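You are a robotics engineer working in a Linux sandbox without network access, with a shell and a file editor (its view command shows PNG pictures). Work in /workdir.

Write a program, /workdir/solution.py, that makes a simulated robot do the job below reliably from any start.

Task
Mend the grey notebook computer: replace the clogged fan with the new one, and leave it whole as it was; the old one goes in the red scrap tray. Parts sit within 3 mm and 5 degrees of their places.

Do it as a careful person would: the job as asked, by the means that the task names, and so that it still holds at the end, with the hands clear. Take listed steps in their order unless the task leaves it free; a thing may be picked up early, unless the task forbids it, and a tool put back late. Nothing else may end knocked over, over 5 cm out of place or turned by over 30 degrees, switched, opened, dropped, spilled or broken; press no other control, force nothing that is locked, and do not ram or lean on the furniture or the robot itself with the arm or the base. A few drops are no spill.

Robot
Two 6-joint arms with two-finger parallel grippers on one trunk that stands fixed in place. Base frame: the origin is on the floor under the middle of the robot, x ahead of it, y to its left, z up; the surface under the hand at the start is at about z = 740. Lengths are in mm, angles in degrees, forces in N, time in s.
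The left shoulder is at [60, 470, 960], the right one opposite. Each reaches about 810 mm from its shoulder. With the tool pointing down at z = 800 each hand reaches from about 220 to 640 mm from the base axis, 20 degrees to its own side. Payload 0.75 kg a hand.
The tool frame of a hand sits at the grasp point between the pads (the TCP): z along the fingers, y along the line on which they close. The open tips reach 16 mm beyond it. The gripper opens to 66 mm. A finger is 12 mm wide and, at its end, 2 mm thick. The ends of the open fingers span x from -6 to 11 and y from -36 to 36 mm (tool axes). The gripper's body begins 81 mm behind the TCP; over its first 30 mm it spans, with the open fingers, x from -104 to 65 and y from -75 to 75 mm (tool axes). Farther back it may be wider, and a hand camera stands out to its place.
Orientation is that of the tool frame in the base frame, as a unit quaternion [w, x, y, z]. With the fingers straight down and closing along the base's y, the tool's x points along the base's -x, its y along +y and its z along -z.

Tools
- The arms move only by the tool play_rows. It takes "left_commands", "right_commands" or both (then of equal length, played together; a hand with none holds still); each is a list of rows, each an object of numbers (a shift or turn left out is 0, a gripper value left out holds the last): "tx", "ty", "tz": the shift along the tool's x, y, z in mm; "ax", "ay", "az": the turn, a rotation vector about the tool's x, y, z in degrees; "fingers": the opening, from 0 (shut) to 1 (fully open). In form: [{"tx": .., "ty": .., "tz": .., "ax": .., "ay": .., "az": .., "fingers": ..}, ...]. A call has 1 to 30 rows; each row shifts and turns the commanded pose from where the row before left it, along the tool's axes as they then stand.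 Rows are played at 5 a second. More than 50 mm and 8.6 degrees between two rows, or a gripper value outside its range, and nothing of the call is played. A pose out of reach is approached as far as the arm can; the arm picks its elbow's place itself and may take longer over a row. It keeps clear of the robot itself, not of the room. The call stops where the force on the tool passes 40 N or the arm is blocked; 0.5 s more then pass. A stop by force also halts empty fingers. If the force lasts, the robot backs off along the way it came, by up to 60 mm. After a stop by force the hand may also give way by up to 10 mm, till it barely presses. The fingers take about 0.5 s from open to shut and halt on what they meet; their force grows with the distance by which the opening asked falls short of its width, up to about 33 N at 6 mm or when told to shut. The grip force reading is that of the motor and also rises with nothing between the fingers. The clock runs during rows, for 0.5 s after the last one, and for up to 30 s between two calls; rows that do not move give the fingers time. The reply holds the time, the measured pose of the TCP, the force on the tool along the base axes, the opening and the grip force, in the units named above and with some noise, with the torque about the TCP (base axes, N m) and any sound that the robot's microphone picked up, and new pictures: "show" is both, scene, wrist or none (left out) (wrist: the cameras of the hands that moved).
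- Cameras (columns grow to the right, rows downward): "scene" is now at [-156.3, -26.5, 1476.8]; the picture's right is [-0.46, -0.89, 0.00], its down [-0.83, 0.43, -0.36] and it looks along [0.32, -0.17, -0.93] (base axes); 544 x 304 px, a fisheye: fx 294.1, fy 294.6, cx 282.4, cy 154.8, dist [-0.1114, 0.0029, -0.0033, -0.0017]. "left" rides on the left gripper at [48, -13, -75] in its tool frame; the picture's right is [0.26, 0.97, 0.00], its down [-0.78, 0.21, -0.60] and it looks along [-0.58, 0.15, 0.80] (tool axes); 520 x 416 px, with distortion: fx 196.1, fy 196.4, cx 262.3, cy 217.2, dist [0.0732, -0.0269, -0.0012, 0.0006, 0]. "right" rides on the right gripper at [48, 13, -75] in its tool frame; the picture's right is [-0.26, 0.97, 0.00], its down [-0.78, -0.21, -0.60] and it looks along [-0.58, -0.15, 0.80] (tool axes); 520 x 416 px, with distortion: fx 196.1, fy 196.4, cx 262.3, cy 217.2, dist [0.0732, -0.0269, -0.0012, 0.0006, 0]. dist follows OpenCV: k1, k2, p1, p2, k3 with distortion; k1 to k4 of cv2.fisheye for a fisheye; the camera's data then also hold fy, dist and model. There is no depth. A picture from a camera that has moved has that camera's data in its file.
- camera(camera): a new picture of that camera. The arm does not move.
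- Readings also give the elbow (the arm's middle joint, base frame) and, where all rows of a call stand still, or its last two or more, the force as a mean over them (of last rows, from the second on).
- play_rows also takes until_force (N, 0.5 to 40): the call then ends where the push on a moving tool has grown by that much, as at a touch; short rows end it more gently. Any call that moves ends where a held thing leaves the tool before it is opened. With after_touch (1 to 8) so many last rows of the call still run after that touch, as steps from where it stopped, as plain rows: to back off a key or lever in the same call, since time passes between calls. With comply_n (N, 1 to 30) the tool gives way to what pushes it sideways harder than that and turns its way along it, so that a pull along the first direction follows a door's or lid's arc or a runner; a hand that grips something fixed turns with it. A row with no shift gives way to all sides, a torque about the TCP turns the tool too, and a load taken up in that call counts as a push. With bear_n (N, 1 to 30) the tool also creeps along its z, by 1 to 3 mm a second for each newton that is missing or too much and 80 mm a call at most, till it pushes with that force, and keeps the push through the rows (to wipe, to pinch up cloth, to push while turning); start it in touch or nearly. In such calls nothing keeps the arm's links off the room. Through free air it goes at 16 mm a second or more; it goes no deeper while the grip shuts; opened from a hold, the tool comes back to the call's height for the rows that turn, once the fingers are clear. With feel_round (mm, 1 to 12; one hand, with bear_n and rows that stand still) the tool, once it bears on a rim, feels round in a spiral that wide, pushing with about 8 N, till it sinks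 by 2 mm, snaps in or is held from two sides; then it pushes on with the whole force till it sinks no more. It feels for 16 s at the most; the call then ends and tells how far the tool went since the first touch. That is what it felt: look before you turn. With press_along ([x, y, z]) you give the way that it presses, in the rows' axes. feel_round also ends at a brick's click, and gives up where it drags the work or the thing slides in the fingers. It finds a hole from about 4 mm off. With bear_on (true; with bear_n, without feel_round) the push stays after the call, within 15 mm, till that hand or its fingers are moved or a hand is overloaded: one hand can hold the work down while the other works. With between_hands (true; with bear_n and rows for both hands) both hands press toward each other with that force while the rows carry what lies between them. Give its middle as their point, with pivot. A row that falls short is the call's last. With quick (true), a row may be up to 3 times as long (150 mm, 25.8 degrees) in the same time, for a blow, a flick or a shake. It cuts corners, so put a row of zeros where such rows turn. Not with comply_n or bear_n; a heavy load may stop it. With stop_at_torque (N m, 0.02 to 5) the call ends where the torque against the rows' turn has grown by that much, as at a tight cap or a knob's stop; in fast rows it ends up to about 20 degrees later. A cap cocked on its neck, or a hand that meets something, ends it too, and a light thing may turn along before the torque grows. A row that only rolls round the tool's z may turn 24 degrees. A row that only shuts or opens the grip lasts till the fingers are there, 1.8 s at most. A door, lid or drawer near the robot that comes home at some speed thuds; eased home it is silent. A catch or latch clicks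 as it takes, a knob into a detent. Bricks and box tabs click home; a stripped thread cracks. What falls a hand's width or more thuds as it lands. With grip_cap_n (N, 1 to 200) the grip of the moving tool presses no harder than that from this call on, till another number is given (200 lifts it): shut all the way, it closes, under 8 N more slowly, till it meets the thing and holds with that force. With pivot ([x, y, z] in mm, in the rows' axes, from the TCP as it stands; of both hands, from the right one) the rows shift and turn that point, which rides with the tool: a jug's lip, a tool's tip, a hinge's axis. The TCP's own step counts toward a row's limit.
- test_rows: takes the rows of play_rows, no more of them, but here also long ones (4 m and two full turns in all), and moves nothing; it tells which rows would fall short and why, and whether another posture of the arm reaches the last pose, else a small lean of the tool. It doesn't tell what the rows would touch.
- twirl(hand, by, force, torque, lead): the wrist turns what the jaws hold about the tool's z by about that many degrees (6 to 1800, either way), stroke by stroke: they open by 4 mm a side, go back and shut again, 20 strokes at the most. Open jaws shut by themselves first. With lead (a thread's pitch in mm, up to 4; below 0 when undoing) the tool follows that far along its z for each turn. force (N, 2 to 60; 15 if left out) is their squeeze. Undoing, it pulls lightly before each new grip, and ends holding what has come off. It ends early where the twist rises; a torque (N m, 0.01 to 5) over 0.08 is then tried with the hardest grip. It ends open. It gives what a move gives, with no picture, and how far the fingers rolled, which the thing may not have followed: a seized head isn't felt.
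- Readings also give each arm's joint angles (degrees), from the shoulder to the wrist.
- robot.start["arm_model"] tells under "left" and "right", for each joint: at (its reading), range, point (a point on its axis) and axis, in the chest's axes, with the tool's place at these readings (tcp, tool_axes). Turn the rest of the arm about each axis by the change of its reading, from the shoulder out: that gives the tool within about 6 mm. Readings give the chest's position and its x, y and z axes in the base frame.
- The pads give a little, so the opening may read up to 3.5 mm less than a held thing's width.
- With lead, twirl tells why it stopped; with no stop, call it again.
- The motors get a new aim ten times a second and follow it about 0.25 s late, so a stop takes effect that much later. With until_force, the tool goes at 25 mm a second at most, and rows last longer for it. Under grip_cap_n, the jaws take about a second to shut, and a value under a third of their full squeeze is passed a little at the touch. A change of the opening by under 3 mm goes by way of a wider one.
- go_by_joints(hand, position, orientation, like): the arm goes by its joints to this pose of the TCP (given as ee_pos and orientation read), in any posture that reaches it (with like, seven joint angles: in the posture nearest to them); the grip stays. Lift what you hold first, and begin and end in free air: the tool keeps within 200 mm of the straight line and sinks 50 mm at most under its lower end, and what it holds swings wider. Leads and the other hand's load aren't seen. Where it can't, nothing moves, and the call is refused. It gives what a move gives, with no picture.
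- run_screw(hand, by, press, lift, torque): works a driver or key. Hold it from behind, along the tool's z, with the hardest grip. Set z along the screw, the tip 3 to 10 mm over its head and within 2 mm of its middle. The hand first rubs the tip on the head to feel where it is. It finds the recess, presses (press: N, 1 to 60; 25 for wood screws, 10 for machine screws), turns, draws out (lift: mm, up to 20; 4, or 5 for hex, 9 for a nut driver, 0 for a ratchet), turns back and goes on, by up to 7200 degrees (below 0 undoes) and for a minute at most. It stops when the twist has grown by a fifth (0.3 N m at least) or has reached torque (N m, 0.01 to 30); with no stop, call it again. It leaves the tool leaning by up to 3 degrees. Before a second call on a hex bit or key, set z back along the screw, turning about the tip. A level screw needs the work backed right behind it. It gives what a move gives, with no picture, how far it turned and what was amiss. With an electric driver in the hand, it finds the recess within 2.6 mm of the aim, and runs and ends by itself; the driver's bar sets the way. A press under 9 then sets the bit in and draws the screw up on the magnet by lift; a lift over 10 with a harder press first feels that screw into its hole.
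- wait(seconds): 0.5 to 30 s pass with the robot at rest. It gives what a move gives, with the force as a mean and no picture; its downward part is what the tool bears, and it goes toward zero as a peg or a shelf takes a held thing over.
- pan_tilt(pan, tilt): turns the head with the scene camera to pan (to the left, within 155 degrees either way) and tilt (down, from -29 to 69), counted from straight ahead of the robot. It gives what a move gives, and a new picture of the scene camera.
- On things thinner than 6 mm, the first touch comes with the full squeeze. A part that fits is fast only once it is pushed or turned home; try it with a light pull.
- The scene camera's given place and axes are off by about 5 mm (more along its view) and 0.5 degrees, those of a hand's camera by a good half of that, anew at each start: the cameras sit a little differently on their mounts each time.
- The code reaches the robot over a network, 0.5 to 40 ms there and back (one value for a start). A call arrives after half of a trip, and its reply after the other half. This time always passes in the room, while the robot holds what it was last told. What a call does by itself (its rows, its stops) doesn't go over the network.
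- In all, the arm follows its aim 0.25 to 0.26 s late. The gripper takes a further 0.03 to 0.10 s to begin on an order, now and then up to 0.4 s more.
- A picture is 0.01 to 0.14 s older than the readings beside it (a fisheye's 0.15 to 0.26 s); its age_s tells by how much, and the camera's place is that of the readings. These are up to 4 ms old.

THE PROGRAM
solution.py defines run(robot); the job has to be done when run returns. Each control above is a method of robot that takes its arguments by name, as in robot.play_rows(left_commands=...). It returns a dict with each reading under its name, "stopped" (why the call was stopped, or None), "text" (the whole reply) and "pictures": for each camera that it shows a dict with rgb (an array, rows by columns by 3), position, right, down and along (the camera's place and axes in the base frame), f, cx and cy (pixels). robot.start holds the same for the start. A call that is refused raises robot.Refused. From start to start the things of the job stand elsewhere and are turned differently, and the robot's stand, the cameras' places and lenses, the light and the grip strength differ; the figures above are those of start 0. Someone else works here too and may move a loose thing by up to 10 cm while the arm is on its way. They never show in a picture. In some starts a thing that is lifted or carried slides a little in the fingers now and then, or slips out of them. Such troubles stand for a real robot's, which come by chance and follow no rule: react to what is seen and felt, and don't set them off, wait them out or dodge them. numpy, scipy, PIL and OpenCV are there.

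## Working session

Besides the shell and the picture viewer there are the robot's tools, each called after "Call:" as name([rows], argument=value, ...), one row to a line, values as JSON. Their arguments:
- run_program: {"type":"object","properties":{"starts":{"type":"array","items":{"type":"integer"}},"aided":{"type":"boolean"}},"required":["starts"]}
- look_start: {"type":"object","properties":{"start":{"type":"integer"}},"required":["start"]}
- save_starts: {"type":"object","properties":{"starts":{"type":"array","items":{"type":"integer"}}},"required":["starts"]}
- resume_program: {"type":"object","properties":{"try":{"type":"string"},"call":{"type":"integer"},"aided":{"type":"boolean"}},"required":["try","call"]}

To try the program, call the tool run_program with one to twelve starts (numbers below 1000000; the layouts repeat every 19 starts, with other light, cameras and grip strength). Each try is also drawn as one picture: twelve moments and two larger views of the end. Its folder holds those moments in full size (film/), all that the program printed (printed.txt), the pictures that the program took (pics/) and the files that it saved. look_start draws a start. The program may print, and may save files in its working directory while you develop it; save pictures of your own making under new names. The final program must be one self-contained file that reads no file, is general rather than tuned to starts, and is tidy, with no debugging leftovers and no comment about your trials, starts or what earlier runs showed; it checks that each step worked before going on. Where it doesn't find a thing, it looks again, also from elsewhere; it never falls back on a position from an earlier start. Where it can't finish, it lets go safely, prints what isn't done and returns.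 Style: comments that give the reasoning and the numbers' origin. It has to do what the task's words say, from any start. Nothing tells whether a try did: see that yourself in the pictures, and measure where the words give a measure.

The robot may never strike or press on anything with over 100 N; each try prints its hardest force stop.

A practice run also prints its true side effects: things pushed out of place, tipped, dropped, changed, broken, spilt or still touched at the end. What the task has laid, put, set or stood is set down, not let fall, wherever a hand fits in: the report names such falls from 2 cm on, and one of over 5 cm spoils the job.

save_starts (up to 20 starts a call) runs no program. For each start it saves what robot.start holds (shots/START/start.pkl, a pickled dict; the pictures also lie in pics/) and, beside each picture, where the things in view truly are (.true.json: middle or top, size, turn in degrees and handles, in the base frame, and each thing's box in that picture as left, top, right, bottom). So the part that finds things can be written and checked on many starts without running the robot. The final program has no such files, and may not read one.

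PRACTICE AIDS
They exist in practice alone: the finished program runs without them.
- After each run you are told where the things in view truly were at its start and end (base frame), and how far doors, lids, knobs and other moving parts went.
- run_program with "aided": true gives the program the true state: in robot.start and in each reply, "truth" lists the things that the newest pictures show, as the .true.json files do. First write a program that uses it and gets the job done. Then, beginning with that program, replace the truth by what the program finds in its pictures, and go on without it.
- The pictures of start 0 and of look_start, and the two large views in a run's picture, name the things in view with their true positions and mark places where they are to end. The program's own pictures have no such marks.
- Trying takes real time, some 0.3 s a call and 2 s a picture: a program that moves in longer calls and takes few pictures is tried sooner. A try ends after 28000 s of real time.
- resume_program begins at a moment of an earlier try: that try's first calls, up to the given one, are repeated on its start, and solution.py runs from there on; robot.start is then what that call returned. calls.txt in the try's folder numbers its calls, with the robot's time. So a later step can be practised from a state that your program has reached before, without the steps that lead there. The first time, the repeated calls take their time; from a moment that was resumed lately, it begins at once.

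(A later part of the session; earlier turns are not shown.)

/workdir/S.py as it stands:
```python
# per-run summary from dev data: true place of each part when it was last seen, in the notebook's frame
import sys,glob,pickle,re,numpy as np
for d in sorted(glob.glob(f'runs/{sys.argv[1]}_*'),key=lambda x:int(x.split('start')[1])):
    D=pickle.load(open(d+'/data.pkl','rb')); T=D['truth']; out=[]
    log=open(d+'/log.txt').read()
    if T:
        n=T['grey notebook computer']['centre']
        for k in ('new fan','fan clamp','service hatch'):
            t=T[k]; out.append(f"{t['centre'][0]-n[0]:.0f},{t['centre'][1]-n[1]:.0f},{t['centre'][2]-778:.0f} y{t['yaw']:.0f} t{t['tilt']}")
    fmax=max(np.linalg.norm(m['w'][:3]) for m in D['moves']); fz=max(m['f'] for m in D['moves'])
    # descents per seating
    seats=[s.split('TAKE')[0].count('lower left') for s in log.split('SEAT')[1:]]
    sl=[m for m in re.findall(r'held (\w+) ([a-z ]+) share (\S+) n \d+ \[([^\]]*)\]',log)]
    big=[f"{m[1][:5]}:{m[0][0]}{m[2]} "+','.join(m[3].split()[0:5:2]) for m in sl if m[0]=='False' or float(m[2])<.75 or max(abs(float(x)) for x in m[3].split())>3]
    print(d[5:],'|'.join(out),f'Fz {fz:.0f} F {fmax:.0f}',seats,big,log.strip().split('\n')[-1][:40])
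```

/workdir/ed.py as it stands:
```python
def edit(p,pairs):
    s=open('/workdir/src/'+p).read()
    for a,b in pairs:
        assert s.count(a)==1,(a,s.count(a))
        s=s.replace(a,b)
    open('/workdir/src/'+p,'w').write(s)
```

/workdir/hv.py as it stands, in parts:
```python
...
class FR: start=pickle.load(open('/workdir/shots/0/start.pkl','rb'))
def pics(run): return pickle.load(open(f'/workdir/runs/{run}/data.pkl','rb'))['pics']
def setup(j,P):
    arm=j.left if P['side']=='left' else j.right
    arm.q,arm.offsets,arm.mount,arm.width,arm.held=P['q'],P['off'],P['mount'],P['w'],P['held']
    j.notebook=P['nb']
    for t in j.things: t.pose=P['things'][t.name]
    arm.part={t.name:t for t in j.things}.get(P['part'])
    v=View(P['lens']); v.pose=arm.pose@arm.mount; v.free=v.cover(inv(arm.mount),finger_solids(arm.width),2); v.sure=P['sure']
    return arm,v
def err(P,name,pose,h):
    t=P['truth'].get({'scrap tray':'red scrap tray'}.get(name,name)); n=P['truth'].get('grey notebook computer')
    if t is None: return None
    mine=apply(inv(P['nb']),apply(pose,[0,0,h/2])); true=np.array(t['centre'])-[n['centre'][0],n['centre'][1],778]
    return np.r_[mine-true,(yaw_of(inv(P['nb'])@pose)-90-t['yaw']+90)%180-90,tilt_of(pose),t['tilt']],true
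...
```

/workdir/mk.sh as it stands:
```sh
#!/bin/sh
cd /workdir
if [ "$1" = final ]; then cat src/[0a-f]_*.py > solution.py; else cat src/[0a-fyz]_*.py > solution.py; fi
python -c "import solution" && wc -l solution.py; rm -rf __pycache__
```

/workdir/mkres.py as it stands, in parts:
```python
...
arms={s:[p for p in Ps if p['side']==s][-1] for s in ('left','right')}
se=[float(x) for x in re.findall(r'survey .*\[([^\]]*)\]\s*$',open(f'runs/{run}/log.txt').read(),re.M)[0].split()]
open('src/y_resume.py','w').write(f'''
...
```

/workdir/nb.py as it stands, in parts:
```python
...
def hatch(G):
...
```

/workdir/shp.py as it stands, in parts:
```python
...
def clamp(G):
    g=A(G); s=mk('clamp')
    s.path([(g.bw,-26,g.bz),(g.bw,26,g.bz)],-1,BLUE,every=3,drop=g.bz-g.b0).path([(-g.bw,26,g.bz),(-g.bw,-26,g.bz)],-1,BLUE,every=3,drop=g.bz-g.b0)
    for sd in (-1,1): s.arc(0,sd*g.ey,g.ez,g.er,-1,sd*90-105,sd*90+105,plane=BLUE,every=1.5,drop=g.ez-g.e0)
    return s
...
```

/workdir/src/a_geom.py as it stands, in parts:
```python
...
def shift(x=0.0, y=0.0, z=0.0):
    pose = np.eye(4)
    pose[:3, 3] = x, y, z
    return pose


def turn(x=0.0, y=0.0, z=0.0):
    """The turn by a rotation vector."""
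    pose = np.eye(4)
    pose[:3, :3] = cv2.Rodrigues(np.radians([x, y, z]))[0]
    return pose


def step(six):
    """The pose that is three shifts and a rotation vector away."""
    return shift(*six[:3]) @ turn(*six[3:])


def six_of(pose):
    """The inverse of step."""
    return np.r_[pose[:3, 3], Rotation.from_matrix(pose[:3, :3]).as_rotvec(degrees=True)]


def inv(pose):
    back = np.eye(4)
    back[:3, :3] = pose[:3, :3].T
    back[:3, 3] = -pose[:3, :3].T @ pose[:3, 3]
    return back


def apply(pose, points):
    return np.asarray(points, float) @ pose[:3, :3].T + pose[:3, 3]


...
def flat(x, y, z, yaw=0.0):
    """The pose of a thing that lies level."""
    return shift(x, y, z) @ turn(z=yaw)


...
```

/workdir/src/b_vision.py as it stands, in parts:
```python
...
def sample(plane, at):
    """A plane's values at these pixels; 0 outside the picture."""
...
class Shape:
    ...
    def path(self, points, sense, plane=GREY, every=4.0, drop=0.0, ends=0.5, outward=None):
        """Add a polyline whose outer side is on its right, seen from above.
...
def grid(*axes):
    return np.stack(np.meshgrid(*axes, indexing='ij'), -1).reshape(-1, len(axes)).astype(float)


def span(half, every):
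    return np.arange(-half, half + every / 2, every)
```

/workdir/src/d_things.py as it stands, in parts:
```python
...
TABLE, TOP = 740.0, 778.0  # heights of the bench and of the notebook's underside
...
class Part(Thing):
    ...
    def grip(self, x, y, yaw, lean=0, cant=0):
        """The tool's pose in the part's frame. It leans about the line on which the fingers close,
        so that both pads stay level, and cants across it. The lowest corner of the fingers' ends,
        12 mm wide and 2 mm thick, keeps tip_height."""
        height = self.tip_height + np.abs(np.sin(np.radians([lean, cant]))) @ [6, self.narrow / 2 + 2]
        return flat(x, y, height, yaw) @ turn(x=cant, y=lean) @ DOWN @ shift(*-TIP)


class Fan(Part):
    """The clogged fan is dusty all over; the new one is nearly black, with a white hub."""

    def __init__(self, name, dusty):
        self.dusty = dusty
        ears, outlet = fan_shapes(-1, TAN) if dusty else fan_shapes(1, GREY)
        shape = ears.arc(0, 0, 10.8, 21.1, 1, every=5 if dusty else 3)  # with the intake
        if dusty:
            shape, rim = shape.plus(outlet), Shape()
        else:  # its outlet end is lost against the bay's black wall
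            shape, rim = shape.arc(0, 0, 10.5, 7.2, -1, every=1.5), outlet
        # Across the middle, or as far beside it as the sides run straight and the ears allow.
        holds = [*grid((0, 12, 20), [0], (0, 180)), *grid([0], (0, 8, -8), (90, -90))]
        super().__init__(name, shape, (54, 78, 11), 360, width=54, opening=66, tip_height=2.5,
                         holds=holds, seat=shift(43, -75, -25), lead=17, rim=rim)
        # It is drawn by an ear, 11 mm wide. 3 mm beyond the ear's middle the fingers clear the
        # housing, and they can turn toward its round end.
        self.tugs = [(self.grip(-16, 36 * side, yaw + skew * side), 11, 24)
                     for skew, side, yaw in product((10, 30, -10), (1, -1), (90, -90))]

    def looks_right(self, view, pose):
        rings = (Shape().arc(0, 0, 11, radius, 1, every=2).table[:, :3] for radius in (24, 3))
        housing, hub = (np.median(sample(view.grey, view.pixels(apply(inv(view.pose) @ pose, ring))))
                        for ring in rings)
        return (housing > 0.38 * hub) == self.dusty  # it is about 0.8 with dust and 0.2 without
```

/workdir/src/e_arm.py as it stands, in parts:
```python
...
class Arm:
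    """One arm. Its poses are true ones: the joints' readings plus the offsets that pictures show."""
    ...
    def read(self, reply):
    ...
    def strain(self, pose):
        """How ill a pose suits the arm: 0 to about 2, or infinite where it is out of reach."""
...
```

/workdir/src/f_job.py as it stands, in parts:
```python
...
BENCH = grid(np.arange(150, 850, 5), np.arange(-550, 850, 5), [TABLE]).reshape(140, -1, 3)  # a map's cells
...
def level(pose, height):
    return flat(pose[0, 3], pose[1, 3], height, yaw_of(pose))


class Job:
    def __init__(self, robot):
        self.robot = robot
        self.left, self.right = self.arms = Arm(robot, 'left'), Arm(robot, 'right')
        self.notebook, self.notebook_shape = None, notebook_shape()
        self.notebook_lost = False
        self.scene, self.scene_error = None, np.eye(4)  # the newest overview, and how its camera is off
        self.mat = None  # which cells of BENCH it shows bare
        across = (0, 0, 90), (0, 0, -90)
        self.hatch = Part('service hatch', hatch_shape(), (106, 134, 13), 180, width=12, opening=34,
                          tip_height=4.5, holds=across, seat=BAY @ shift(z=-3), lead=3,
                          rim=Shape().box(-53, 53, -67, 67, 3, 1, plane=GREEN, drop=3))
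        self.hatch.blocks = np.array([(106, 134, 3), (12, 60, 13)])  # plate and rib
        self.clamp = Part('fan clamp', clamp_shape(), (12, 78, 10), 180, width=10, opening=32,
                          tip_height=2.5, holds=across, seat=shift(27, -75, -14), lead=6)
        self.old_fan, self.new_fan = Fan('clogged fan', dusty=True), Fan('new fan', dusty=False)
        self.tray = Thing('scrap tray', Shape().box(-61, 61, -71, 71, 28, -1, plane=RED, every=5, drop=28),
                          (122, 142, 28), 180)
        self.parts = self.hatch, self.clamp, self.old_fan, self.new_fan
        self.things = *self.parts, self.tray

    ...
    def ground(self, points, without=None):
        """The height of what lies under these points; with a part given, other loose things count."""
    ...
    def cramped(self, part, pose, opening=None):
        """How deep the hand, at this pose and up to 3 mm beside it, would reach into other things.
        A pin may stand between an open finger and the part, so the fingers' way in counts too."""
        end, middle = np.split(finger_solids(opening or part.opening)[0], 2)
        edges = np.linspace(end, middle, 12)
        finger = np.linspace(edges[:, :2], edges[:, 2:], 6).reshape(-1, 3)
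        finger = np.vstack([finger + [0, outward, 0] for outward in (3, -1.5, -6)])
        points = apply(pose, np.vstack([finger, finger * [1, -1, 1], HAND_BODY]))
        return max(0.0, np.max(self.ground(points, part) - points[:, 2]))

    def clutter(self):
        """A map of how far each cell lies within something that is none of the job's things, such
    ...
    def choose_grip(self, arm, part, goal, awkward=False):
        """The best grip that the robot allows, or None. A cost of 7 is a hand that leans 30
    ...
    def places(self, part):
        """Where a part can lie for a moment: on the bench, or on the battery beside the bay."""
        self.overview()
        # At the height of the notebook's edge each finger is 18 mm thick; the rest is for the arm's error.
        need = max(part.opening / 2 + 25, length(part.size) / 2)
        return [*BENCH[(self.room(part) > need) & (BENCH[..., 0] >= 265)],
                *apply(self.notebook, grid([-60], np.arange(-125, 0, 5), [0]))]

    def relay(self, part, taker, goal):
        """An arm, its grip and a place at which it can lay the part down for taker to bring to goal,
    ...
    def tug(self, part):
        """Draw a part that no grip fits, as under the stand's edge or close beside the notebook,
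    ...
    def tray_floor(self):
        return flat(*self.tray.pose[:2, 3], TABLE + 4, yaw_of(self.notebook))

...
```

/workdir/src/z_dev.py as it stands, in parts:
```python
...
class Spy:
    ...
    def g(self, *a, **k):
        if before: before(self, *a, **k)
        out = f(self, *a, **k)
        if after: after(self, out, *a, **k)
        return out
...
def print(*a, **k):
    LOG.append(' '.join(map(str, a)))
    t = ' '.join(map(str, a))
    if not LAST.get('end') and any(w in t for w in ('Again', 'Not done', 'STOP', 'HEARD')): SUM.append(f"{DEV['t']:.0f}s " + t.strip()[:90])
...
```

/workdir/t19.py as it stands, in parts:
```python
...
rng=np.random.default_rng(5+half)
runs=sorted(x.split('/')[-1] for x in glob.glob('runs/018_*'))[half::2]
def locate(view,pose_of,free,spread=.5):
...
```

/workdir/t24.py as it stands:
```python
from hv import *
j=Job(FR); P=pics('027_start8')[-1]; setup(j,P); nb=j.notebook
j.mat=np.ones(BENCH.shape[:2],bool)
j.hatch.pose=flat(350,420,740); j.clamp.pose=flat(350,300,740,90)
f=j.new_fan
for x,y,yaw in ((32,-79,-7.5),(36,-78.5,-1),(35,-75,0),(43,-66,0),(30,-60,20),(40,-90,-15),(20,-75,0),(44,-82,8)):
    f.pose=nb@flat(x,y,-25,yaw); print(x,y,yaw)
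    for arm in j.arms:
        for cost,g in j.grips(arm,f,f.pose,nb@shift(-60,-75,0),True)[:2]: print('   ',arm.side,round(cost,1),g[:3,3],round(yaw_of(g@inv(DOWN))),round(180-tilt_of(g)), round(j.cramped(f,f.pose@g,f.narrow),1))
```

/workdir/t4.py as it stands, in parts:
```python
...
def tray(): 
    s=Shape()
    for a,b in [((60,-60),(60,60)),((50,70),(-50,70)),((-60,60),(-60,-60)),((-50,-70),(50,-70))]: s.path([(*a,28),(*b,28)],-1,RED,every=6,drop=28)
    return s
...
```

```bash
cd /workdir && python S.py 030 | cut -c1-200; sed -n 1,32p runs/030_start44/log.txt | cut -c1-260; python t10.py 1.0 0 030_start44 0 1 2
```

```text
030_start44 42,-75,-20 y-90 t0|27,-75,-9 y-90 t0|35,-75,4 y-90 t0 Fz 12 F 12 [1, 1] [] Done.
   5   310s survey [336.   75.8 778.    0.    0.   -0.2] [ 1.2  0.5 -0.2 -3.9  0.6 -0.8] [-0.1  0.2 -0.9  0.7  2.  -3.5] [ 0.5 -0.1 -1.6  0.4 -0.3  0.2]
   test: left hand would fall short: row 6 (row 6: joint 6 at its end (1 is at the shoulder); short by 126.0 mm and 1.0
  28   333s  look#0 left [405.9 303.  808. ] share 0.97 n 170 sure [ 1.25  0.26  0.04 -3.69  0.42 -0.83]
  28   333s   see fan clamp True share 0.87 n 62 [est-true [ 0.1 -2.2 -3.9] yaw 1.5 tilt 9.7/0 true(nb) [ 61. 196. -33.]]
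  30   336s  look#1 left [401.5 289.9 772. ] share 0.99 n 160 sure [ 1.42  0.08  0.15 -3.79  0.18 -0.58]
  30   336s   see fan clamp True share 0.85 n 62 [est-true [ 1.3 -0.3 -1.5] yaw -0.7 tilt 2.1/0 true(nb) [ 61. 196. -33.]]
  36   343s   lower left None end [-0.6 -0.5 -0.8] rot [-0.  0. -0.] | (-0.8 -0.6 10.8 3) (-0.1 -0.9 7.5 2) (1.7 0.8 3.0 2) (-0.6 -0.6 -0.4 1) (-0.6 -0.5 -0.8 9)
  37   344s   fingers left 0 -> 10.6
  38   345s    relax [403.1 276.6 759.2] [-2.6  0.4 11.9] [1.7 1.1 4.4]
  40   349s   fingers left 18 -> 18.0
Again: the fan clamp had to be drawn into the open
  43   353s  look#2 left [405.6 295.4 829. ] share 0.94 n 70 sure [ 1.4   0.27  0.19 -3.86  0.15 -0.56]
  43   353s   see fan clamp True share 1.00 n 62 [est-true [-0.2 -0.7 -1.7] yaw 0.3 tilt 0.6/0 true(nb) [ 60. 218. -33.]]
  45   353s TAKE left fan clamp at [396.5 292.9 738.3  -0.6   0.2  87.1] grip yaw -90 lean 0
  47   355s  look#3 left [400.8 293.6 818.9] share 0.93 n 60 sure [ 1.36  0.2   0.23 -4.03  0.09 -0.55]
  47   355s   see fan clamp True share 1.00 n 62 [est-true [ 0.4 -0.3 -2. ] yaw 0.1 tilt 1.0/0 true(nb) [ 60. 218. -33.]]
  49   356s  look#4 left [400.1 292.3 777.1] share 0.00 n 2 UNSURE [ 1.36  0.2   0.23 -4.03  0.09 -0.55]
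  49   356s   see fan clamp True share 1.00 n 62 [est-true [ 0.2 -0.3 -2.4] yaw -0.1 tilt 1.7/0 true(nb) [ 60. 218. -33.]]
  53   360s   lower left None end [-0.6  0.3  0.6] rot [ 0.2 -0.2  0. ] | (-0.4 -0.2 11.5 1) (1.3 0.8 8.4 3) (0.1 1.2 4.7 2) (-0.6 0.3 0.6 1)
  54   362s   fingers left 0 -> 8.7
  55   364s SEAT fan clamp
  58   370s  look#5 left [362.1  -1.8 810.3] share 0.98 n 120 sure [ 1.44  0.42 -0.12 -4.19  0.46 -0.45]
  58   370s   held True fan clamp share 0.95 n 37 [ 0.3 -0.1  0.4  0.4 -0.  -0.1] [est-true [ 0.2 -0.2 -0.1] yaw -0.1 tilt 0.8/1 true(nb) [ 26. -73.  18.]]
  60   371s  look#6 left [362.8  -3.7 795.7] share 0.94 n 101 sure [ 1.48  0.49 -0.31 -4.36  0.71 -0.31]
  60   371s   held True fan clamp share 1.00 n 35 [ 0.  -0.   0.   0.3 -0.2  0.1] [est-true [-0.   0.   0.2] yaw -0.4 tilt 0.6/1 true(nb) [ 27. -75.   3.]]
   HEARD 72 snap
  72   383s   lower left None end [-0.4 -0.2  0.6] rot [-0.2  0.1  0. ] | (-0.7 0.0 6.6 1) (-0.1 -1.1 6.5 2) (-0.2 -0.9 6.2 2) (-0.7 0.2 3.1 1) (-0.7 0.2 2.9 2) (-0.6 0.2 1.8 3) (-0.5 0.2 1.6 4) (-0.4 -0.2 0.6 6)
  72   383s    relax [362.3  -3.8 784.1] [-0.4  0.7  3.5] [-6.2  8.9  5.6]
  73   385s   fingers left 32 -> 31.7
  75   387s  look#7 left [362.5  -3.  800.8] share 1.00 n 88 sure [ 1.47  0.66 -0.58 -4.28  0.92 -0.42]
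  75   387s   see fan clamp True share 0.98 n 62 [est-true [ 0.1 -0.6 -0.5] yaw -0.3 tilt 1.4/0 true(nb) [ 27. -75.  -9.]]
  75   387s   see new fan True share 0.98 n 61 [est-true [ 0.4 -0.2  1. ] yaw -0.2 tilt 2.0/0 true(nb) [ 42. -75. -20.]]
```

View /workdir/pics/v.png

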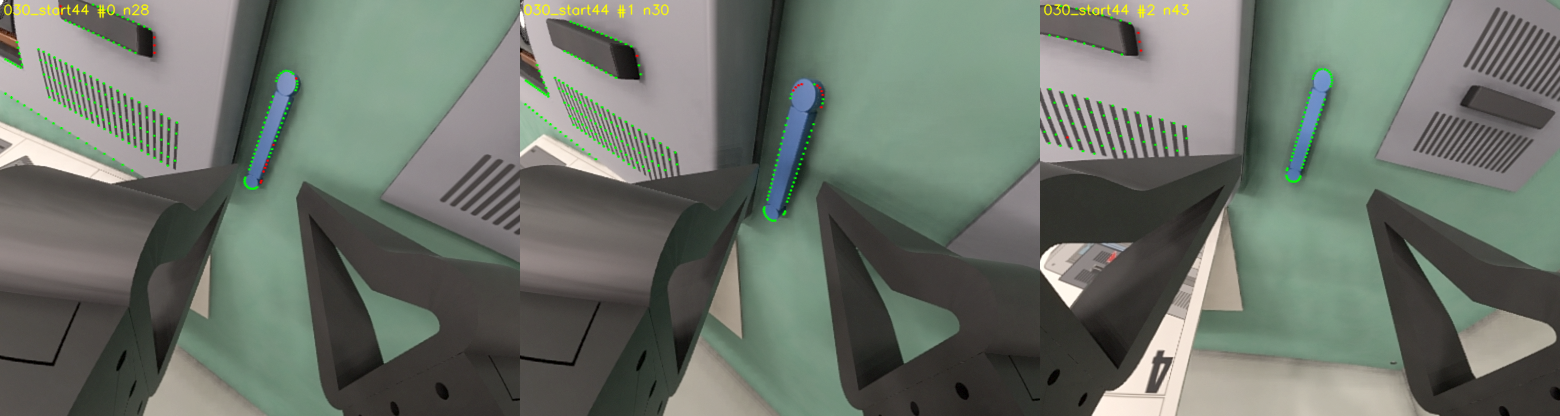

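```bash
cd /workdir && cat > t25.py <<'E'
# planner coverage under random moves of a loose part (no robot)
from hv import *
import sys,re,os
from PIL import Image
np.seterr(all='ignore')
which=sys.argv[1]; N=int(sys.argv[2]); rng=np.random.default_rng(int(sys.argv[3]))
runs=sorted(x.split('/')[-1] for x in glob.glob('runs/018_*')+glob.glob('runs/029_*'))
class Tug(Exception): pass
def tugged(*a,**k): raise Tug
Arm.allowed=lambda a,p:True; Job.park=lambda j,a:None; Job.pinch=tugged
_ov=Job.overview
def load(run):
    j=Job(FR); Ps=pics(run); P=next(p for p in Ps if p['things']['scrap tray'] is not None); setup(j,P)
    log=open(f'runs/{run}/log.txt').read()
    j.scene_error=step([float(x) for x in re.findall(r'survey .*\[([^\]]*)\]\s*$',log,re.M)[0].split()])
    f=sorted(glob.glob(f'runs/{run}/pics/*_scene.json'))
    f=[x for x in f if not os.path.basename(x).startswith('000')][1]
    lens=json.load(open(f)); lens['rgb']=np.array(Image.open(f[:-4]+'png').convert('RGB'))
    j.picture=lambda c:lens; _ov(j)
    j.mat|=np.linalg.norm(BENCH-j.new_fan.pose[:3,3],axis=-1)<70
    for a in j.arms: a.part=None
    lays=[(m[0],step([float(x) for x in m[1].split()])) for m in re.findall(r'LAY \w+ ([a-z ]+) \[([^\]]*)\]',log)]
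    return j,lays
Job.overview=lambda j:None
def free(j,part,pose,margin=4):
    pts=apply(pose,grid(span(part.size[0]/2+margin,2),span(part.size[1]/2+margin,2),[0]))
    part.pose=pose; g=j.ground(pts,part)
    cells=(pts-BENCH[0,0])[:,1::-1]/5
    if pose[2,3]>TABLE+20: return j.ground(pose[:3,3])==TOP
    return g.max()==TABLE and sample(j.clutter(),cells).max()<5 and pts[:,0].min()>140 and not (np.abs(apply(inv(j.tray.pose),pose[:3,3]))[:2]<70).all()
n=0; cache={}
while n<N:
    run=rng.choice(runs)
    if run not in cache: cache[run]=load(run); cache[run]+=({t.name:t.pose for t in cache[run][0].things},)
    j,lays,first=cache[run]
    for t in j.things: t.pose=first[t.name]
    L=dict(lays[::-1]); j.hatch.pose=L['service hatch']; j.clamp.pose=L['fan clamp']
    name={'A':'new fan','B':'new fan','C':'clogged fan','D':'fan clamp','E':'service hatch'}[which]
    part=next(p for p in j.parts if p.name==name)
    if which!='C': j.old_fan.pose=j.tray_floor()
    if which in 'DE': j.new_fan.pose=j.notebook@j.new_fan.seat
    if which=='E': j.clamp.pose=j.notebook@j.clamp.seat
    if which!='A' and name not in L: continue
    p0=part.pose if which=='A' else L[name]
    r=rng.uniform(30,100); a=rng.uniform(0,2*np.pi)
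    pose=shift(r*np.cos(a),r*np.sin(a))@level(p0,j.ground(p0[:3,3]))@turn(z=rng.uniform(-20,20))
    if not free(j,part,pose): continue
    n+=1; part.pose=pose; arm,goal=(j.right,j.tray_floor()) if which=='C' else (j.left,j.notebook@part.seat)
    t=time.time()
    if j.choose_grip(arm,part,goal) is not None: out='direct'
    elif j.relay(part,arm,goal) is not None: out='relay'
    else:
        try: j.tug(part); out='NONE'
        except Tug: out='tug'
    print(which,out,run,six_of(pose)[[0,1,2,5]],'nb',six_of(inv(j.notebook)@pose)[:2],'tray',six_of(inv(j.tray.pose)@pose)[:2],f'{time.time()-t:.0f}s',flush=True)
E
export OMP_NUM_THREADS=1 OPENBLAS_NUM_THREADS=1
(timeout 560 sh -c 'python t25.py D 150 1; python t25.py E 80 1' > cov1.txt 2>&1 &) ; timeout 560 python t25.py A 60 1 > cov2.txt 2>&1; sleep 5; cat cov1.txt cov2.txt | cut -d' ' -f1,2 | sort | uniq -c; grep -h 'NONE\|Error' cov1.txt cov2.txt
```

```text
      1 A NONE
      7 A direct
     52 A relay
      4 D NONE
     50 D direct
     10 D relay
      9 D tug
D NONE 018_start37 [375.8 359.3 740.   90.4] nb [-65.3 186. ] tray [-137.7  613. ] 17s
D NONE 029_start53 [400.3 315.8 740.   86.9] nb [-42.7 190.9] tray [-116.   618.7] 13s
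D NONE 018_start34 [375.1 316.2 740.   85.6] nb [-67.2 190.7] tray [ 139.5 -619.4] 12s
D NONE 029_start54 [309.1 415.1 740.   85.2] nb [-83.6 190.1] tray [-151.7  615.2] 12s
A NONE 018_start35 [605.9  -6.  740.  174.1] nb [ 213.  -233.1] tray [-138.3 -193.4] 14s
```

```bash
cd /workdir && cat > t26.py <<'E'
import sys; sys.argv=['','D','0','1']
exec(open('t25.py').read())
for run,p in (('018_start37',(375.8,359.3,740,90.4)),('029_start53',(400.3,315.8,740,86.9)),('018_start34',(375.1,316.2,740,85.6)),('029_start54',(309.1,415.1,740,85.2))):
    j,lays=load(run); L=dict(lays[::-1]); j.hatch.pose=L['service hatch']; j.old_fan.pose=j.tray_floor(); j.new_fan.pose=j.notebook@j.new_fan.seat
    c=j.clamp; c.pose=flat(*p); print(run,six_of(j.notebook),six_of(inv(j.notebook)@c.pose))
    way=min((pl-c.pose[:3,3] for pl in j.places(c) if pl[2]==TABLE),key=length); print(way)
    for g,w,o in c.tugs: print('  ',[ (round(float(j.left.strain(q)),1),round(float(j.cramped(c,q,o)),1)) for q in (c.pose@g,shift(*way)@c.pose@g)])
E
python t26.py; grep -h 'D tug' cov1.txt
```

```text
018_start37 [440.5 173.1 778.    0.    0.   -0.2] [-65.3 186.  -38.    0.    0.   90.6]
[-0.8 30.7  0. ]
   [(inf, 30.5), (0.5, 0.0)]
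   [(0.1, 36.9), (0.1, 0.0)]
   [(0.5, 36.9), (0.5, 0.0)]
   [(0.0, 30.5), (0.0, 0.0)]
   [(0.5, 25.7), (0.5, 0.1)]
   [(0.2, 38.1), (0.2, 10.3)]
   [(0.4, 38.1), (0.4, 10.3)]
   [(0.1, 25.7), (0.1, 0.1)]
029_start53 [442.9 125.  778.    0.    0.   -0. ] [-42.7 190.8 -38.    0.    0.   86.9]
[-0.3 24.2  0. ]
   [(inf, 29.6), (inf, 0.0)]
   [(0.1, 36.9), (0.1, 3.7)]
   [(0.5, 36.9), (0.5, 3.7)]
   [(0.0, 29.6), (0.0, 0.0)]
   [(0.5, 23.9), (0.5, 0.1)]
   [(0.2, 38.1), (0.2, 13.8)]
   [(0.4, 38.1), (0.4, 13.8)]
   [(0.1, 23.9), (0.1, 0.1)]
018_start34 [442.7 125.6 778.    0.    0.    0.1] [-67.2 190.8 -38.    0.    0.   85.5]
[-0.1 28.8  0. ]
   [(inf, 29.6), (inf, 0.0)]
   [(0.1, 36.9), (0.1, 0.0)]
   [(0.5, 36.9), (0.5, 0.0)]
   [(0.0, 29.6), (0.0, 0.0)]
   [(0.5, 23.9), (0.5, 0.1)]
   [(0.2, 38.1), (0.2, 10.3)]
   [(0.4, 38.1), (0.4, 10.3)]
   [(0.1, 23.9), (0.1, 0.1)]
029_start54 [392.6 224.9 778.    0.    0.   -0. ] [-83.6 190.1 -38.    0.    0.   85.2]
[ 0.9 24.9  0. ]
   [(0.5, 30.0), (0.5, 0.0)]
   [(0.1, 36.9), (0.1, 3.7)]
   [(0.5, 36.9), (0.5, 3.7)]
   [(0.1, 30.0), (0.1, 0.0)]
   [(0.4, 23.9), (0.4, 0.1)]
   [(0.2, 38.1), (0.2, 13.8)]
   [(0.4, 38.1), (0.4, 13.8)]
   [(0.2, 23.9), (0.2, 0.1)]
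D tug 029_start52 [365.7 369.4 740.   76.6] nb [ 23.5 196.3] tray [-54.5 622.5] 9s
D tug 029_start54 [280.2 426.9 740.   76.3] nb [-112.5  201.9] tray [-180.4  627.2] 11s
D tug 018_start41 [364.5 422.  740.   72.5] nb [ 26.  197.4] tray [-40.8 622. ] 11s
D tug 018_start43 [361.4 369.8 740.  101.5] nb [ 17.9 193.8] tray [  47.6 -616.5] 12s
D tug 029_start49 [320.4 419.6 740.   77.9] nb [-66.2 194.3] tray [-131.7  621.1] 11s
D tug 029_start47 [307.  422.6 740.   80. ] nb [-33.3 200.5] tray [-102.3  627.9] 10s
D tug 018_start40 [342.3 469.4 740.   85.8] nb [  0.5 195.4] tray [  68.  -619.5] 11s
D tug 018_start42 [316.4 376.6 740.   84.2] nb [-24.  201.5] tray [-99.  627.3] 12s
D tug 018_start37 [311.3 368.3 740.  103.5] nb [-129.8  194.8] tray [-202.1  622.1] 16s
D tug 018_start40 [430.9 474.  740.   87.8] nb [ 89.  200.2] tray [ -20.5 -623.9] 16s
D tug 029_start47 [356.2 414.5 740.   98.2] nb [ 16.  192.4] tray [-53.2 619.3] 11s
```

```bash
cd /workdir && python - <<'E'
from ed import edit
edit('f_job.py',[("        finger = np.vstack([finger + [0, outward, 0] for outward in (3, -1.5, -6)])","        finger = np.vstack([finger + [0, inward, 0] for inward in (-3, 1.5, 6)])")])
E
python t26.py | head -18; python t24.py | awk 'NR%5==1||NR%5==2||NR%5==4'; cat > t27.py <<'E'
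from hv import *
j=Job(FR); P=pics('018_start42')[-1]; setup(j,P); nb=j.notebook
j.hatch.pose=flat(350,420,740); j.clamp.pose=flat(350,300,740,90)
f=j.new_fan; f.pose=nb@f.seat
for lean in (0,10,-10):
    print(lean,np.array([j.cramped(f,f.pose@shift(dx)@f.grip(0,0,0,lean)) for dx in range(-8,14)]))
    print(lean,np.array([j.cramped(f,f.pose@shift(0,0,dz)@f.grip(0,0,0,lean)) for dz in range(-4,4)]))
E
python t27.py
```

```text
018_start37 [440.5 173.1 778.    0.    0.   -0.2] [-65.3 186.  -38.    0.    0.   90.6]
[-0.8 30.7  0. ]
   [(inf, 30.7), (0.5, 0.0)]
   [(0.1, 36.2), (0.1, 0.0)]
   [(0.5, 36.2), (0.5, 0.0)]
   [(0.0, 30.7), (0.0, 0.0)]
   [(0.5, 26.0), (0.5, 0.0)]
   [(0.2, 36.9), (0.2, 9.1)]
   [(0.4, 36.9), (0.4, 9.1)]
   [(0.1, 26.0), (0.1, 0.0)]
029_start53 [442.9 125.  778.    0.    0.   -0. ] [-42.7 190.8 -38.    0.    0.   86.9]
[-0.3 24.2  0. ]
   [(inf, 20.4), (inf, 0.0)]
   [(0.1, 32.1), (0.1, 0.0)]
   [(0.5, 32.1), (0.5, 0.0)]
   [(0.0, 20.4), (0.0, 0.0)]
   [(0.5, 0.0), (0.5, 0.0)]
   [(0.2, 33.4), (0.2, 9.1)]
32 -79 -7.5
    left 2.6 [16.   0.  18.5] 0 0 0.0
    right 1.7 [16.   0.  18.5] 0 0 0.0
36 -78.5 -1
    left 2.6 [16.   0.  18.5] 0 0 0.0
    right 2.0 [16.   0.  18.5] 0 0 0.0
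35 -75 0
    left 2.4 [16.   0.  18.5] 0 0 0.0
    right 2.1 [16.   0.  18.5] 0 0 0.0
43 -66 0
    left 0.6 [ 4.   0.  18.5] 0 0 0.0
    right 1.3 [ 4.   0.  18.5] 0 0 0.0
30 -60 20
    left 0.5 [ 4.   0.  18.5] 0 0 0.0
    right 1.2 [ 4.   0.  18.5] 0 0 0.0
40 -90 -15
    left 1.4 [ 1.2  0.  20. ] 0 10 0.0
    right 0.4 [ 4.   0.  18.5] 0 0 0.0
20 -75 0
    left 2.9 [24.   0.  18.5] 0 0 0.0
    right 2.7 [24.   0.  18.5] 0 0 0.0
44 -82 8
    left 2.6 [ 1.1 -0.2 20. ] -12 10 0.0
    right 1.7 [ 3.9 -0.8 18.5] -12 0 0.0
0 [14.5 14.5  5.2  0.6  0.   0.   0.   0.   0.   0.   0.   0.   0.   0.   0.   0.   0.   0.   0.   0.   0.   0. ]
0 [1.5 0.5 0.  0.  0.  0.  0.  0. ]
10 [12.4  3.   0.   0.   0.   0.   0.   0.   0.   0.   0.   0.   0.   0.   0.   0.   0.   0.   0.   0.   0.   0. ]
10 [1.5 0.5 0.  0.  0.  0.  0.  0. ]
-10 [14.5 10.1 10.1  5.7  5.7  1.3  1.3  0.   0.   0.   0.   0.   0.   0.   0.   0.   0.   0.   0.   0.   0.   0. ]
-10 [1.5 0.5 0.  0.  0.  0.  0.  0. ]
```

```bash
cd /workdir && export OMP_NUM_THREADS=1 OPENBLAS_NUM_THREADS=1
(sh -c 'python t25.py D 200 2; python t25.py E 100 2; python t25.py C 80 2' > cov1.txt 2>&1 &) ; sh -c 'python t25.py B 100 2; python t25.py A 100 2' > cov2.txt 2>&1; while pgrep -f t25.py >/dev/null; do sleep 5; done; cat cov1.txt cov2.txt | cut -d' ' -f1,2 | sort | uniq -c; grep -h 'NONE\|Error' cov1.txt cov2.txt
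```

```text
Still running in the background as job /tmp/bash_jobs.1000/2ca6651886ea (pid 8643).
```

```bash
cat /tmp/bash_jobs.1000/2ca6651886ea/stdout
```

```text
     12 A direct
     88 A relay
     48 B direct
     52 B relay
     76 C direct
      4 C relay
      1 D NONE
    148 D direct
     32 D relay
     19 D tug
     99 E direct
      1 E relay
D NONE 029_start46 [368.1 259.1 740.   89.2] nb [ 27.  186.8] tray [-46.7 614. ] 28s
```

```bash
cd /workdir && rm -f src/y_*.py && ./mk.sh && cp -r src old/src_v6
```

```text
1503 solution.py
```

Call:
run_program(starts=[56,57,58,59,60,61,62,63,64,65,66,67], aided=true)

```text
start 56: the program ran to its end; ended at 458 s after 288 calls; force stops 0; side effects: none; picture: runs/031_start56/film.png
truly, at the start (base frame, mm): new fan middle [517.0, -105.0, 745.0], turned -93.0 degrees; service hatch middle [475.0, 100.0, 782.0], turned -90.0 degrees; red scrap tray top [510.0, -250.0, 744.0], turned -90.0 degrees; grey notebook computer middle [440.0, 175.0, 764.0], turned -90.0 degrees; red scrap tray middle [510.0, -250.0, 754.0], turned -90.0 degrees; leaflet middle [755.0, 106.0, 873.0], turned -102.0 degrees
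truly, at the end (base frame, mm): service hatch middle [475.0, 100.0, 782.0], turned -90.0 degrees; clogged fan middle [512.0, -251.0, 749.0], turned -90.0 degrees; red scrap tray top [510.0, -250.0, 744.0], turned -90.0 degrees; red scrap tray middle [510.0, -250.0, 754.0], turned -90.0 degrees; blue test mainboard middle [530.0, -730.0, 765.0], turned -90.0 degrees; grey notebook computer middle [440.0, 175.0, 764.0], turned -90.0 degrees
78s 27 pop | 119s 56 pop | 390s 245 snap | 434s 277 snap

start 57: the program ran to its end; ended at 447 s after 294 calls; force stops 0; side effects: none; picture: runs/031_start57/film.png
truly, at the start (base frame, mm): new fan middle [321.0, -67.0, 745.0], turned 34.0 degrees; service hatch middle [375.0, 100.0, 782.0], turned -90.0 degrees; red scrap tray top [410.0, -250.0, 744.0], turned -90.0 degrees; grey notebook computer middle [340.0, 175.0, 764.0], turned -90.0 degrees; red scrap tray middle [410.0, -250.0, 754.0], turned -90.0 degrees; leaflet middle [657.0, 106.0, 873.0], turned -75.0 degrees
truly, at the end (base frame, mm): service hatch middle [375.0, 100.0, 782.0], turned -90.0 degrees; clogged fan middle [411.0, -248.0, 749.0], turned -90.0 degrees; red scrap tray top [410.0, -250.0, 744.0], turned -90.0 degrees; red scrap tray middle [410.0, -250.0, 754.0], turned -90.0 degrees; blue test mainboard middle [430.0, -730.0, 765.0], turned -90.0 degrees; grey notebook computer middle [340.0, 175.0, 764.0], turned -90.0 degrees
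80s 27 pop | 122s 57 pop | 372s 245 snap | 422s 282 snap

start 58: the program ran to its end; ended at 466 s after 307 calls; force stops 0; side effects: none; picture: runs/031_start58/film.png
truly, at the start (base frame, mm): new fan middle [305.0, -166.0, 745.0], turned 157.0 degrees; service hatch middle [375.0, 50.0, 782.0], turned -90.0 degrees; red scrap tray top [410.0, -300.0, 744.0], turned -90.0 degrees; grey notebook computer middle [340.0, 125.0, 764.0], turned -90.0 degrees; red scrap tray middle [410.0, -300.0, 754.0], turned -90.0 degrees; leaflet middle [647.0, -54.0, 873.0], turned -75.0 degrees
truly, at the end (base frame, mm): service hatch middle [375.0, 50.0, 782.0], turned -90.0 degrees; clogged fan middle [412.0, -300.0, 749.0], turned -90.0 degrees; red scrap tray top [410.0, -300.0, 744.0], turned -90.0 degrees; red scrap tray middle [410.0, -300.0, 754.0], turned -90.0 degrees; blue test mainboard middle [430.0, -780.0, 765.0], turned -90.0 degrees; grey notebook computer middle [340.0, 125.0, 764.0], turned -90.0 degrees
83s 26 pop | 127s 59 pop | 352s Again: the fan clamp is not where it was | 393s 258 snap | 441s 294 snap

start 59: the program ran to its end; ended at 383 s after 261 calls; force stops 0; side effects: none; picture: runs/031_start59/film.png
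truly, at the start (base frame, mm): new fan middle [322.0, 45.0, 745.0], turned -168.0 degrees; service hatch middle [375.0, 200.0, 782.0], turned -90.0 degrees; red scrap tray top [410.0, -150.0, 744.0], turned -90.0 degrees; grey notebook computer middle [340.0, 275.0, 764.0], turned -90.0 degrees; red scrap tray middle [410.0, -150.0, 754.0], turned -90.0 degrees; leaflet middle [653.0, 164.0, 873.0], turned -79.0 degrees
truly, at the end (base frame, mm): service hatch middle [375.0, 200.0, 782.0], turned -90.0 degrees; clogged fan middle [412.0, -150.0, 749.0], turned -90.0 degrees; red scrap tray top [410.0, -150.0, 744.0], turned -90.0 degrees; blue test mainboard middle [430.0, -630.0, 765.0], turned -90.0 degrees; grey notebook computer middle [340.0, 275.0, 764.0], turned -90.0 degrees; red scrap tray middle [410.0, -150.0, 754.0], turned -90.0 degrees; leaflet middle [653.0, 164.0, 873.0], turned -79.0 degrees
82s 29 pop | 122s 58 pop | 315s 216 snap | 359s 250 snap

start 60: the program ran to its end; ended at 461 s after 318 calls; force stops 0; side effects: none; picture: runs/031_start60/film.png
truly, at the start (base frame, mm): new fan middle [274.0, -18.0, 745.0], turned 155.0 degrees; service hatch middle [375.0, 150.0, 782.0], turned -90.0 degrees; red scrap tray top [410.0, -200.0, 744.0], turned -90.0 degrees; grey notebook computer middle [340.0, 225.0, 764.0], turned -90.0 degrees; red scrap tray middle [410.0, -200.0, 754.0], turned -90.0 degrees; leaflet middle [686.0, 244.0, 873.0], turned -98.0 degrees
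truly, at the end (base frame, mm): service hatch middle [375.0, 150.0, 782.0], turned -90.0 degrees; clogged fan middle [413.0, -199.0, 749.0], turned -90.0 degrees; red scrap tray top [410.0, -200.0, 744.0], turned -90.0 degrees; blue test mainboard middle [430.0, -680.0, 765.0], turned -90.0 degrees; grey notebook computer middle [340.0, 225.0, 764.0], turned -90.0 degrees; red scrap tray middle [410.0, -200.0, 754.0], turned -90.0 degrees; leaflet middle [686.0, 244.0, 873.0], turned -98.0 degrees
83s 28 pop | 126s 59 pop | 200s Again: the clogged fan is not where it was | 222s STOP 135 stopped in row 8 (right hand): the held thing left the tool; the commanded pose i | 226s Again: the clogged fan slipped from the fingers | 353s 247 snap | 384s STOP 268 stopped (left hand): the held thing left the tool; the commanded pose is now the  | 384s Again: the service hatch slipped from the fingers | 433s 304 snap

start 61: the program ran to its end; ended at 453 s after 295 calls; force stops 0; side effects: none; picture: runs/031_start61/film.png
truly, at the start (base frame, mm): new fan middle [370.0, -79.0, 745.0], turned 122.0 degrees; service hatch middle [375.0, 100.0, 782.0], turned -90.0 degrees; red scrap tray top [410.0, -250.0, 744.0], turned -90.0 degrees; grey notebook computer middle [340.0, 175.0, 764.0], turned -90.0 degrees; red scrap tray middle [410.0, -250.0, 754.0], turned -90.0 degrees; leaflet middle [682.0, 209.0, 873.0], turned -95.0 degrees
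truly, at the end (base frame, mm): service hatch middle [375.0, 100.0, 782.0], turned -90.0 degrees; clogged fan middle [409.0, -251.0, 749.0], turned -90.0 degrees; red scrap tray top [410.0, -250.0, 744.0], turned -90.0 degrees; red scrap tray middle [410.0, -250.0, 754.0], turned -90.0 degrees; blue test mainboard middle [430.0, -730.0, 765.0], turned -90.0 degrees; grey notebook computer middle [340.0, 175.0, 764.0], turned -90.0 degrees; leaflet middle [682.0, 209.0, 873.0], turned -95.0 degrees
80s 27 pop | 122s 58 pop | 382s 249 snap | 429s 283 snap

start 62: the program ran to its end; ended at 480 s after 320 calls; force stops 0; side effects: none; picture: runs/031_start62/film.png
truly, at the start (base frame, mm): new fan middle [238.0, -133.0, 745.0], turned -149.0 degrees; service hatch middle [375.0, 100.0, 782.0], turned -90.0 degrees; red scrap tray top [410.0, -250.0, 744.0], turned -90.0 degrees; grey notebook computer middle [340.0, 175.0, 764.0], turned -90.0 degrees; red scrap tray middle [410.0, -250.0, 754.0], turned -90.0 degrees; leaflet middle [677.0, 58.0, 873.0], turned -86.0 degrees
truly, at the end (base frame, mm): service hatch middle [375.0, 100.0, 782.0], turned -90.0 degrees; clogged fan middle [411.0, -251.0, 749.0], turned -90.0 degrees; red scrap tray top [410.0, -250.0, 744.0], turned -90.0 degrees; red scrap tray middle [410.0, -250.0, 754.0], turned -90.0 degrees; blue test mainboard middle [430.0, -730.0, 765.0], turned -90.0 degrees; grey notebook computer middle [340.0, 175.0, 764.0], turned -90.0 degrees
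79s 26 pop | 118s 56 pop | 208s STOP 123 stopped in row 11 (right hand): the held thing left the tool; the commanded pose  | 210s Again: the clogged fan slipped from the fingers | 411s 274 snap | 458s 308 snap

start 63: the program ran to its end; ended at 417 s after 274 calls; force stops 0; side effects: none; picture: runs/031_start63/film.png
truly, at the start (base frame, mm): new fan middle [257.0, -189.0, 745.0], turned 36.0 degrees; service hatch middle [375.0, 0.0, 782.0], turned -90.0 degrees; red scrap tray top [410.0, -350.0, 744.0], turned -90.0 degrees; red scrap tray middle [410.0, -350.0, 754.0], turned -90.0 degrees; grey notebook computer middle [340.0, 75.0, 764.0], turned -90.0 degrees; leaflet middle [613.0, 46.0, 873.0], turned -80.0 degrees
truly, at the end (base frame, mm): service hatch middle [375.0, 0.0, 782.0], turned -90.0 degrees; clogged fan middle [412.0, -349.0, 749.0], turned -90.0 degrees; red scrap tray top [410.0, -350.0, 744.0], turned -90.0 degrees; red scrap tray middle [410.0, -350.0, 754.0], turned -90.0 degrees; blue test mainboard middle [430.0, -830.0, 765.0], turned -90.0 degrees; grey notebook computer middle [340.0, 75.0, 764.0], turned -90.0 degrees
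82s 27 pop | 124s 58 pop | 341s 222 snap | 394s 261 snap

start 64: the program ran to its end; ended at 469 s after 307 calls; force stops 0; side effects: none; picture: runs/031_start64/film.png
truly, at the start (base frame, mm): new fan middle [375.0, -108.0, 745.0], turned 153.0 degrees; service hatch middle [375.0, 100.0, 782.0], turned -90.0 degrees; red scrap tray top [410.0, -250.0, 744.0], turned -90.0 degrees; grey notebook computer middle [340.0, 175.0, 764.0], turned -90.0 degrees; red scrap tray middle [410.0, -250.0, 754.0], turned -90.0 degrees; leaflet middle [648.0, 157.0, 873.0], turned -98.0 degrees
truly, at the end (base frame, mm): service hatch middle [375.0, 100.0, 782.0], turned -90.0 degrees; clogged fan middle [413.0, -248.0, 749.0], turned -90.0 degrees; red scrap tray top [410.0, -250.0, 744.0], turned -90.0 degrees; red scrap tray middle [410.0, -250.0, 754.0], turned -90.0 degrees; blue test mainboard middle [430.0, -730.0, 765.0], turned -90.0 degrees; grey notebook computer middle [340.0, 175.0, 764.0], turned -90.0 degrees; leaflet middle [648.0, 157.0, 873.0], turned -98.0 degrees
81s 26 pop | 123s 57 pop | 383s 244 snap | 445s 295 snap

start 65: the program ran to its end; ended at 428 s after 276 calls; force stops 0; side effects: none; picture: runs/031_start65/film.png
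truly, at the start (base frame, mm): new fan middle [457.0, -210.0, 745.0], turned -45.0 degrees; service hatch middle [375.0, 0.0, 782.0], turned -90.0 degrees; red scrap tray top [410.0, -350.0, 744.0], turned -90.0 degrees; grey notebook computer middle [340.0, 75.0, 764.0], turned -90.0 degrees; red scrap tray middle [410.0, -350.0, 754.0], turned -90.0 degrees; leaflet middle [611.0, 110.0, 873.0], turned -86.0 degrees
truly, at the end (base frame, mm): service hatch middle [375.0, 0.0, 782.0], turned -90.0 degrees; clogged fan middle [411.0, -350.0, 749.0], turned -90.0 degrees; red scrap tray top [410.0, -350.0, 744.0], turned -90.0 degrees; red scrap tray middle [410.0, -350.0, 754.0], turned -90.0 degrees; blue test mainboard middle [430.0, -830.0, 765.0], turned -90.0 degrees; grey notebook computer middle [340.0, 75.0, 764.0], turned -90.0 degrees
84s 27 pop | 88s STOP 29 stopped in row 16 (left hand): the held thing left the tool; the commanded pose is | 89s Again: the service hatch slipped from the fingers | 155s 77 pop | 357s 230 snap | 406s 264 snap

start 66: the program ran to its end; ended at 447 s after 300 calls; force stops 0; side effects: none; picture: runs/031_start66/film.png
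truly, at the start (base frame, mm): new fan middle [440.0, -62.0, 745.0], turned 12.0 degrees; service hatch middle [375.0, 150.0, 782.0], turned -90.0 degrees; red scrap tray top [410.0, -200.0, 744.0], turned -90.0 degrees; grey notebook computer middle [340.0, 225.0, 764.0], turned -90.0 degrees; red scrap tray middle [410.0, -200.0, 754.0], turned -90.0 degrees; leaflet middle [662.0, 131.0, 873.0], turned -100.0 degrees
truly, at the end (base frame, mm): service hatch middle [374.0, 150.0, 782.0], turned -90.0 degrees; clogged fan middle [411.0, -200.0, 749.0], turned -89.0 degrees; red scrap tray top [410.0, -200.0, 744.0], turned -90.0 degrees; blue test mainboard middle [430.0, -680.0, 765.0], turned -90.0 degrees; grey notebook computer middle [340.0, 225.0, 764.0], turned -90.0 degrees; red scrap tray middle [410.0, -200.0, 754.0], turned -90.0 degrees
80s 27 pop | 119s 56 pop | 192s Again: the clogged fan is not where it was | 379s 255 snap | 422s 287 snap

start 67: the program ran to its end; ended at 439 s after 295 calls; force stops 0; side effects: none; picture: runs/031_start67/film.png
truly, at the start (base frame, mm): new fan middle [445.0, -37.0, 745.0], turned -28.0 degrees; service hatch middle [375.0, 150.0, 782.0], turned -90.0 degrees; red scrap tray top [410.0, -200.0, 744.0], turned -90.0 degrees; grey notebook computer middle [340.0, 225.0, 764.0], turned -90.0 degrees; red scrap tray middle [410.0, -200.0, 754.0], turned -90.0 degrees; leaflet middle [654.0, 108.0, 873.0], turned -85.0 degrees
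truly, at the end (base frame, mm): service hatch middle [375.0, 150.0, 782.0], turned -90.0 degrees; clogged fan middle [411.0, -199.0, 749.0], turned -90.0 degrees; red scrap tray top [410.0, -200.0, 744.0], turned -90.0 degrees; blue test mainboard middle [430.0, -680.0, 765.0], turned -90.0 degrees; grey notebook computer middle [340.0, 225.0, 764.0], turned -90.0 degrees; red scrap tray middle [410.0, -200.0, 754.0], turned -90.0 degrees
82s 27 pop | 125s 60 pop | 366s 246 snap | 414s 282 snap
```

```bash
cd /workdir && python S.py 031 | cut -c1-220; cat runs/031_start65/printed.txt | cut -c1-300; grep -h -c 'False' runs/031_*/log.txt | tr '\n' ' '; grep 'False' runs/031_*/log.txt | cut -c1-200
```

```text
031_start56 43,-75,-20 y-90 t0|27,-75,-9 y-90 t0|35,-75,4 y-90 t0 Fz 11 F 13 [1, 1, 1] ['clogg:T0.96 -3.8,0.2,1.', 'servi:T0.97 2.1,4.9,-1.8'] Done.
031_start57 43,-75,-20 y-90 t0|27,-75,-9 y-90 t0|35,-75,4 y-90 t0 Fz 21 F 21 [1, 1, 1] [] Done.
031_start58 43,-76,-20 y-90 t0|27,-75,-9 y-90 t0|35,-75,4 y-90 t0 Fz 15 F 16 [1, 1, 1] [] Done.
031_start59 43,-75,-20 y-91 t0|27,-75,-9 y-90 t0|35,-75,4 y-90 t0 Fz 14 F 16 [1, 1, 1] ['clogg:T0.73 -0.,-2.1,-2.2'] Done.
031_start60 43,-75,-20 y-90 t0|27,-75,-9 y-90 t0|35,-75,4 y-90 t0 Fz 13 F 15 [1, 1, 0, 1] ['new f:T0.96 -1.4,4.2,3.7', 'servi:T0.97 0.2,5.6,-1.2'] Done.
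031_start61 43,-75,-20 y-90 t0|27,-75,-9 y-90 t0|35,-75,4 y-90 t0 Fz 16 F 18 [1, 1, 1] [] Done.
031_start62 43,-75,-20 y-90 t0|27,-75,-9 y-90 t0|35,-75,4 y-90 t0 Fz 14 F 14 [1, 1, 1] [] Done.
031_start63 43,-74,-20 y-90 t0|27,-75,-9 y-90 t0|35,-75,4 y-90 t0 Fz 11 F 16 [1, 1, 1] ['clogg:T0.97 0.4,5.,1.5'] Done.
031_start64 43,-75,-20 y-90 t0|27,-75,-9 y-90 t0|35,-75,4 y-90 t0 Fz 26 F 27 [1, 1, 2] [] Done.
031_start65 43,-76,-20 y-90 t0|27,-75,-9 y-90 t0|35,-75,4 y-90 t0 Fz 14 F 14 [1, 1, 1] ['servi:T0.97 1.4,6.4,-1.5'] Done.
031_start66 43,-75,-20 y-90 t0|26,-75,-9 y-90 t0|34,-75,4 y-90 t0 Fz 13 F 15 [1, 1, 1] ['servi:T0.99 3.1,-0.9,-1.'] Done.
031_start67 43,-75,-20 y-91 t0|27,-75,-9 y-90 t0|35,-75,4 y-90 t0 Fz 15 F 15 [1, 1, 1] [] Done.
84s 27 pop | 88s STOP 29 stopped in row 16 (left hand): the held thing left the tool; the commanded pose is | 89s Again: the service hatch slipped from the fingers | 155s 77 pop | 357s 230 snap | 406s 264 snap
0 0 2 0 1 0 1 0 0 0 1 0 runs/031_start58/log.txt: 223   352s   see fan clamp False share 0.19 n 62 [est-true [88.5 -0.6 -2.1] yaw -0.3 tilt 1.8/0 true(nb) [-81. 225. -33.]]
runs/031_start58/log.txt: 225   354s   see fan clamp False share 0.39 n 46 [est-true [88.6 -0.7 -2.1] yaw -0.3 tilt 0.0/0 true(nb) [-81. 225. -33.]]
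runs/031_start60/log.txt: 115   200s   see clogged fan False share 0.12 n 101 [est-true [-68.9  41.7   0.9] yaw -7.1 tilt 0.5/0 true(nb) [ 113. -285.  -33.]]
runs/031_start62/log.txt: 127   211s   see clogged fan False share 0.21 n 104 [est-true [ 42.3 -96.7  11.5] yaw 2.0 tilt 0.0/0 true(nb) [ -14. -230.  -33.]]
runs/031_start66/log.txt: 111   192s   see clogged fan False share 0.08 n 91 [est-true [60.3 53.8  3.6] yaw 28.8 tilt 0.9/0 true(nb) [-109. -288.  -33.]]
```

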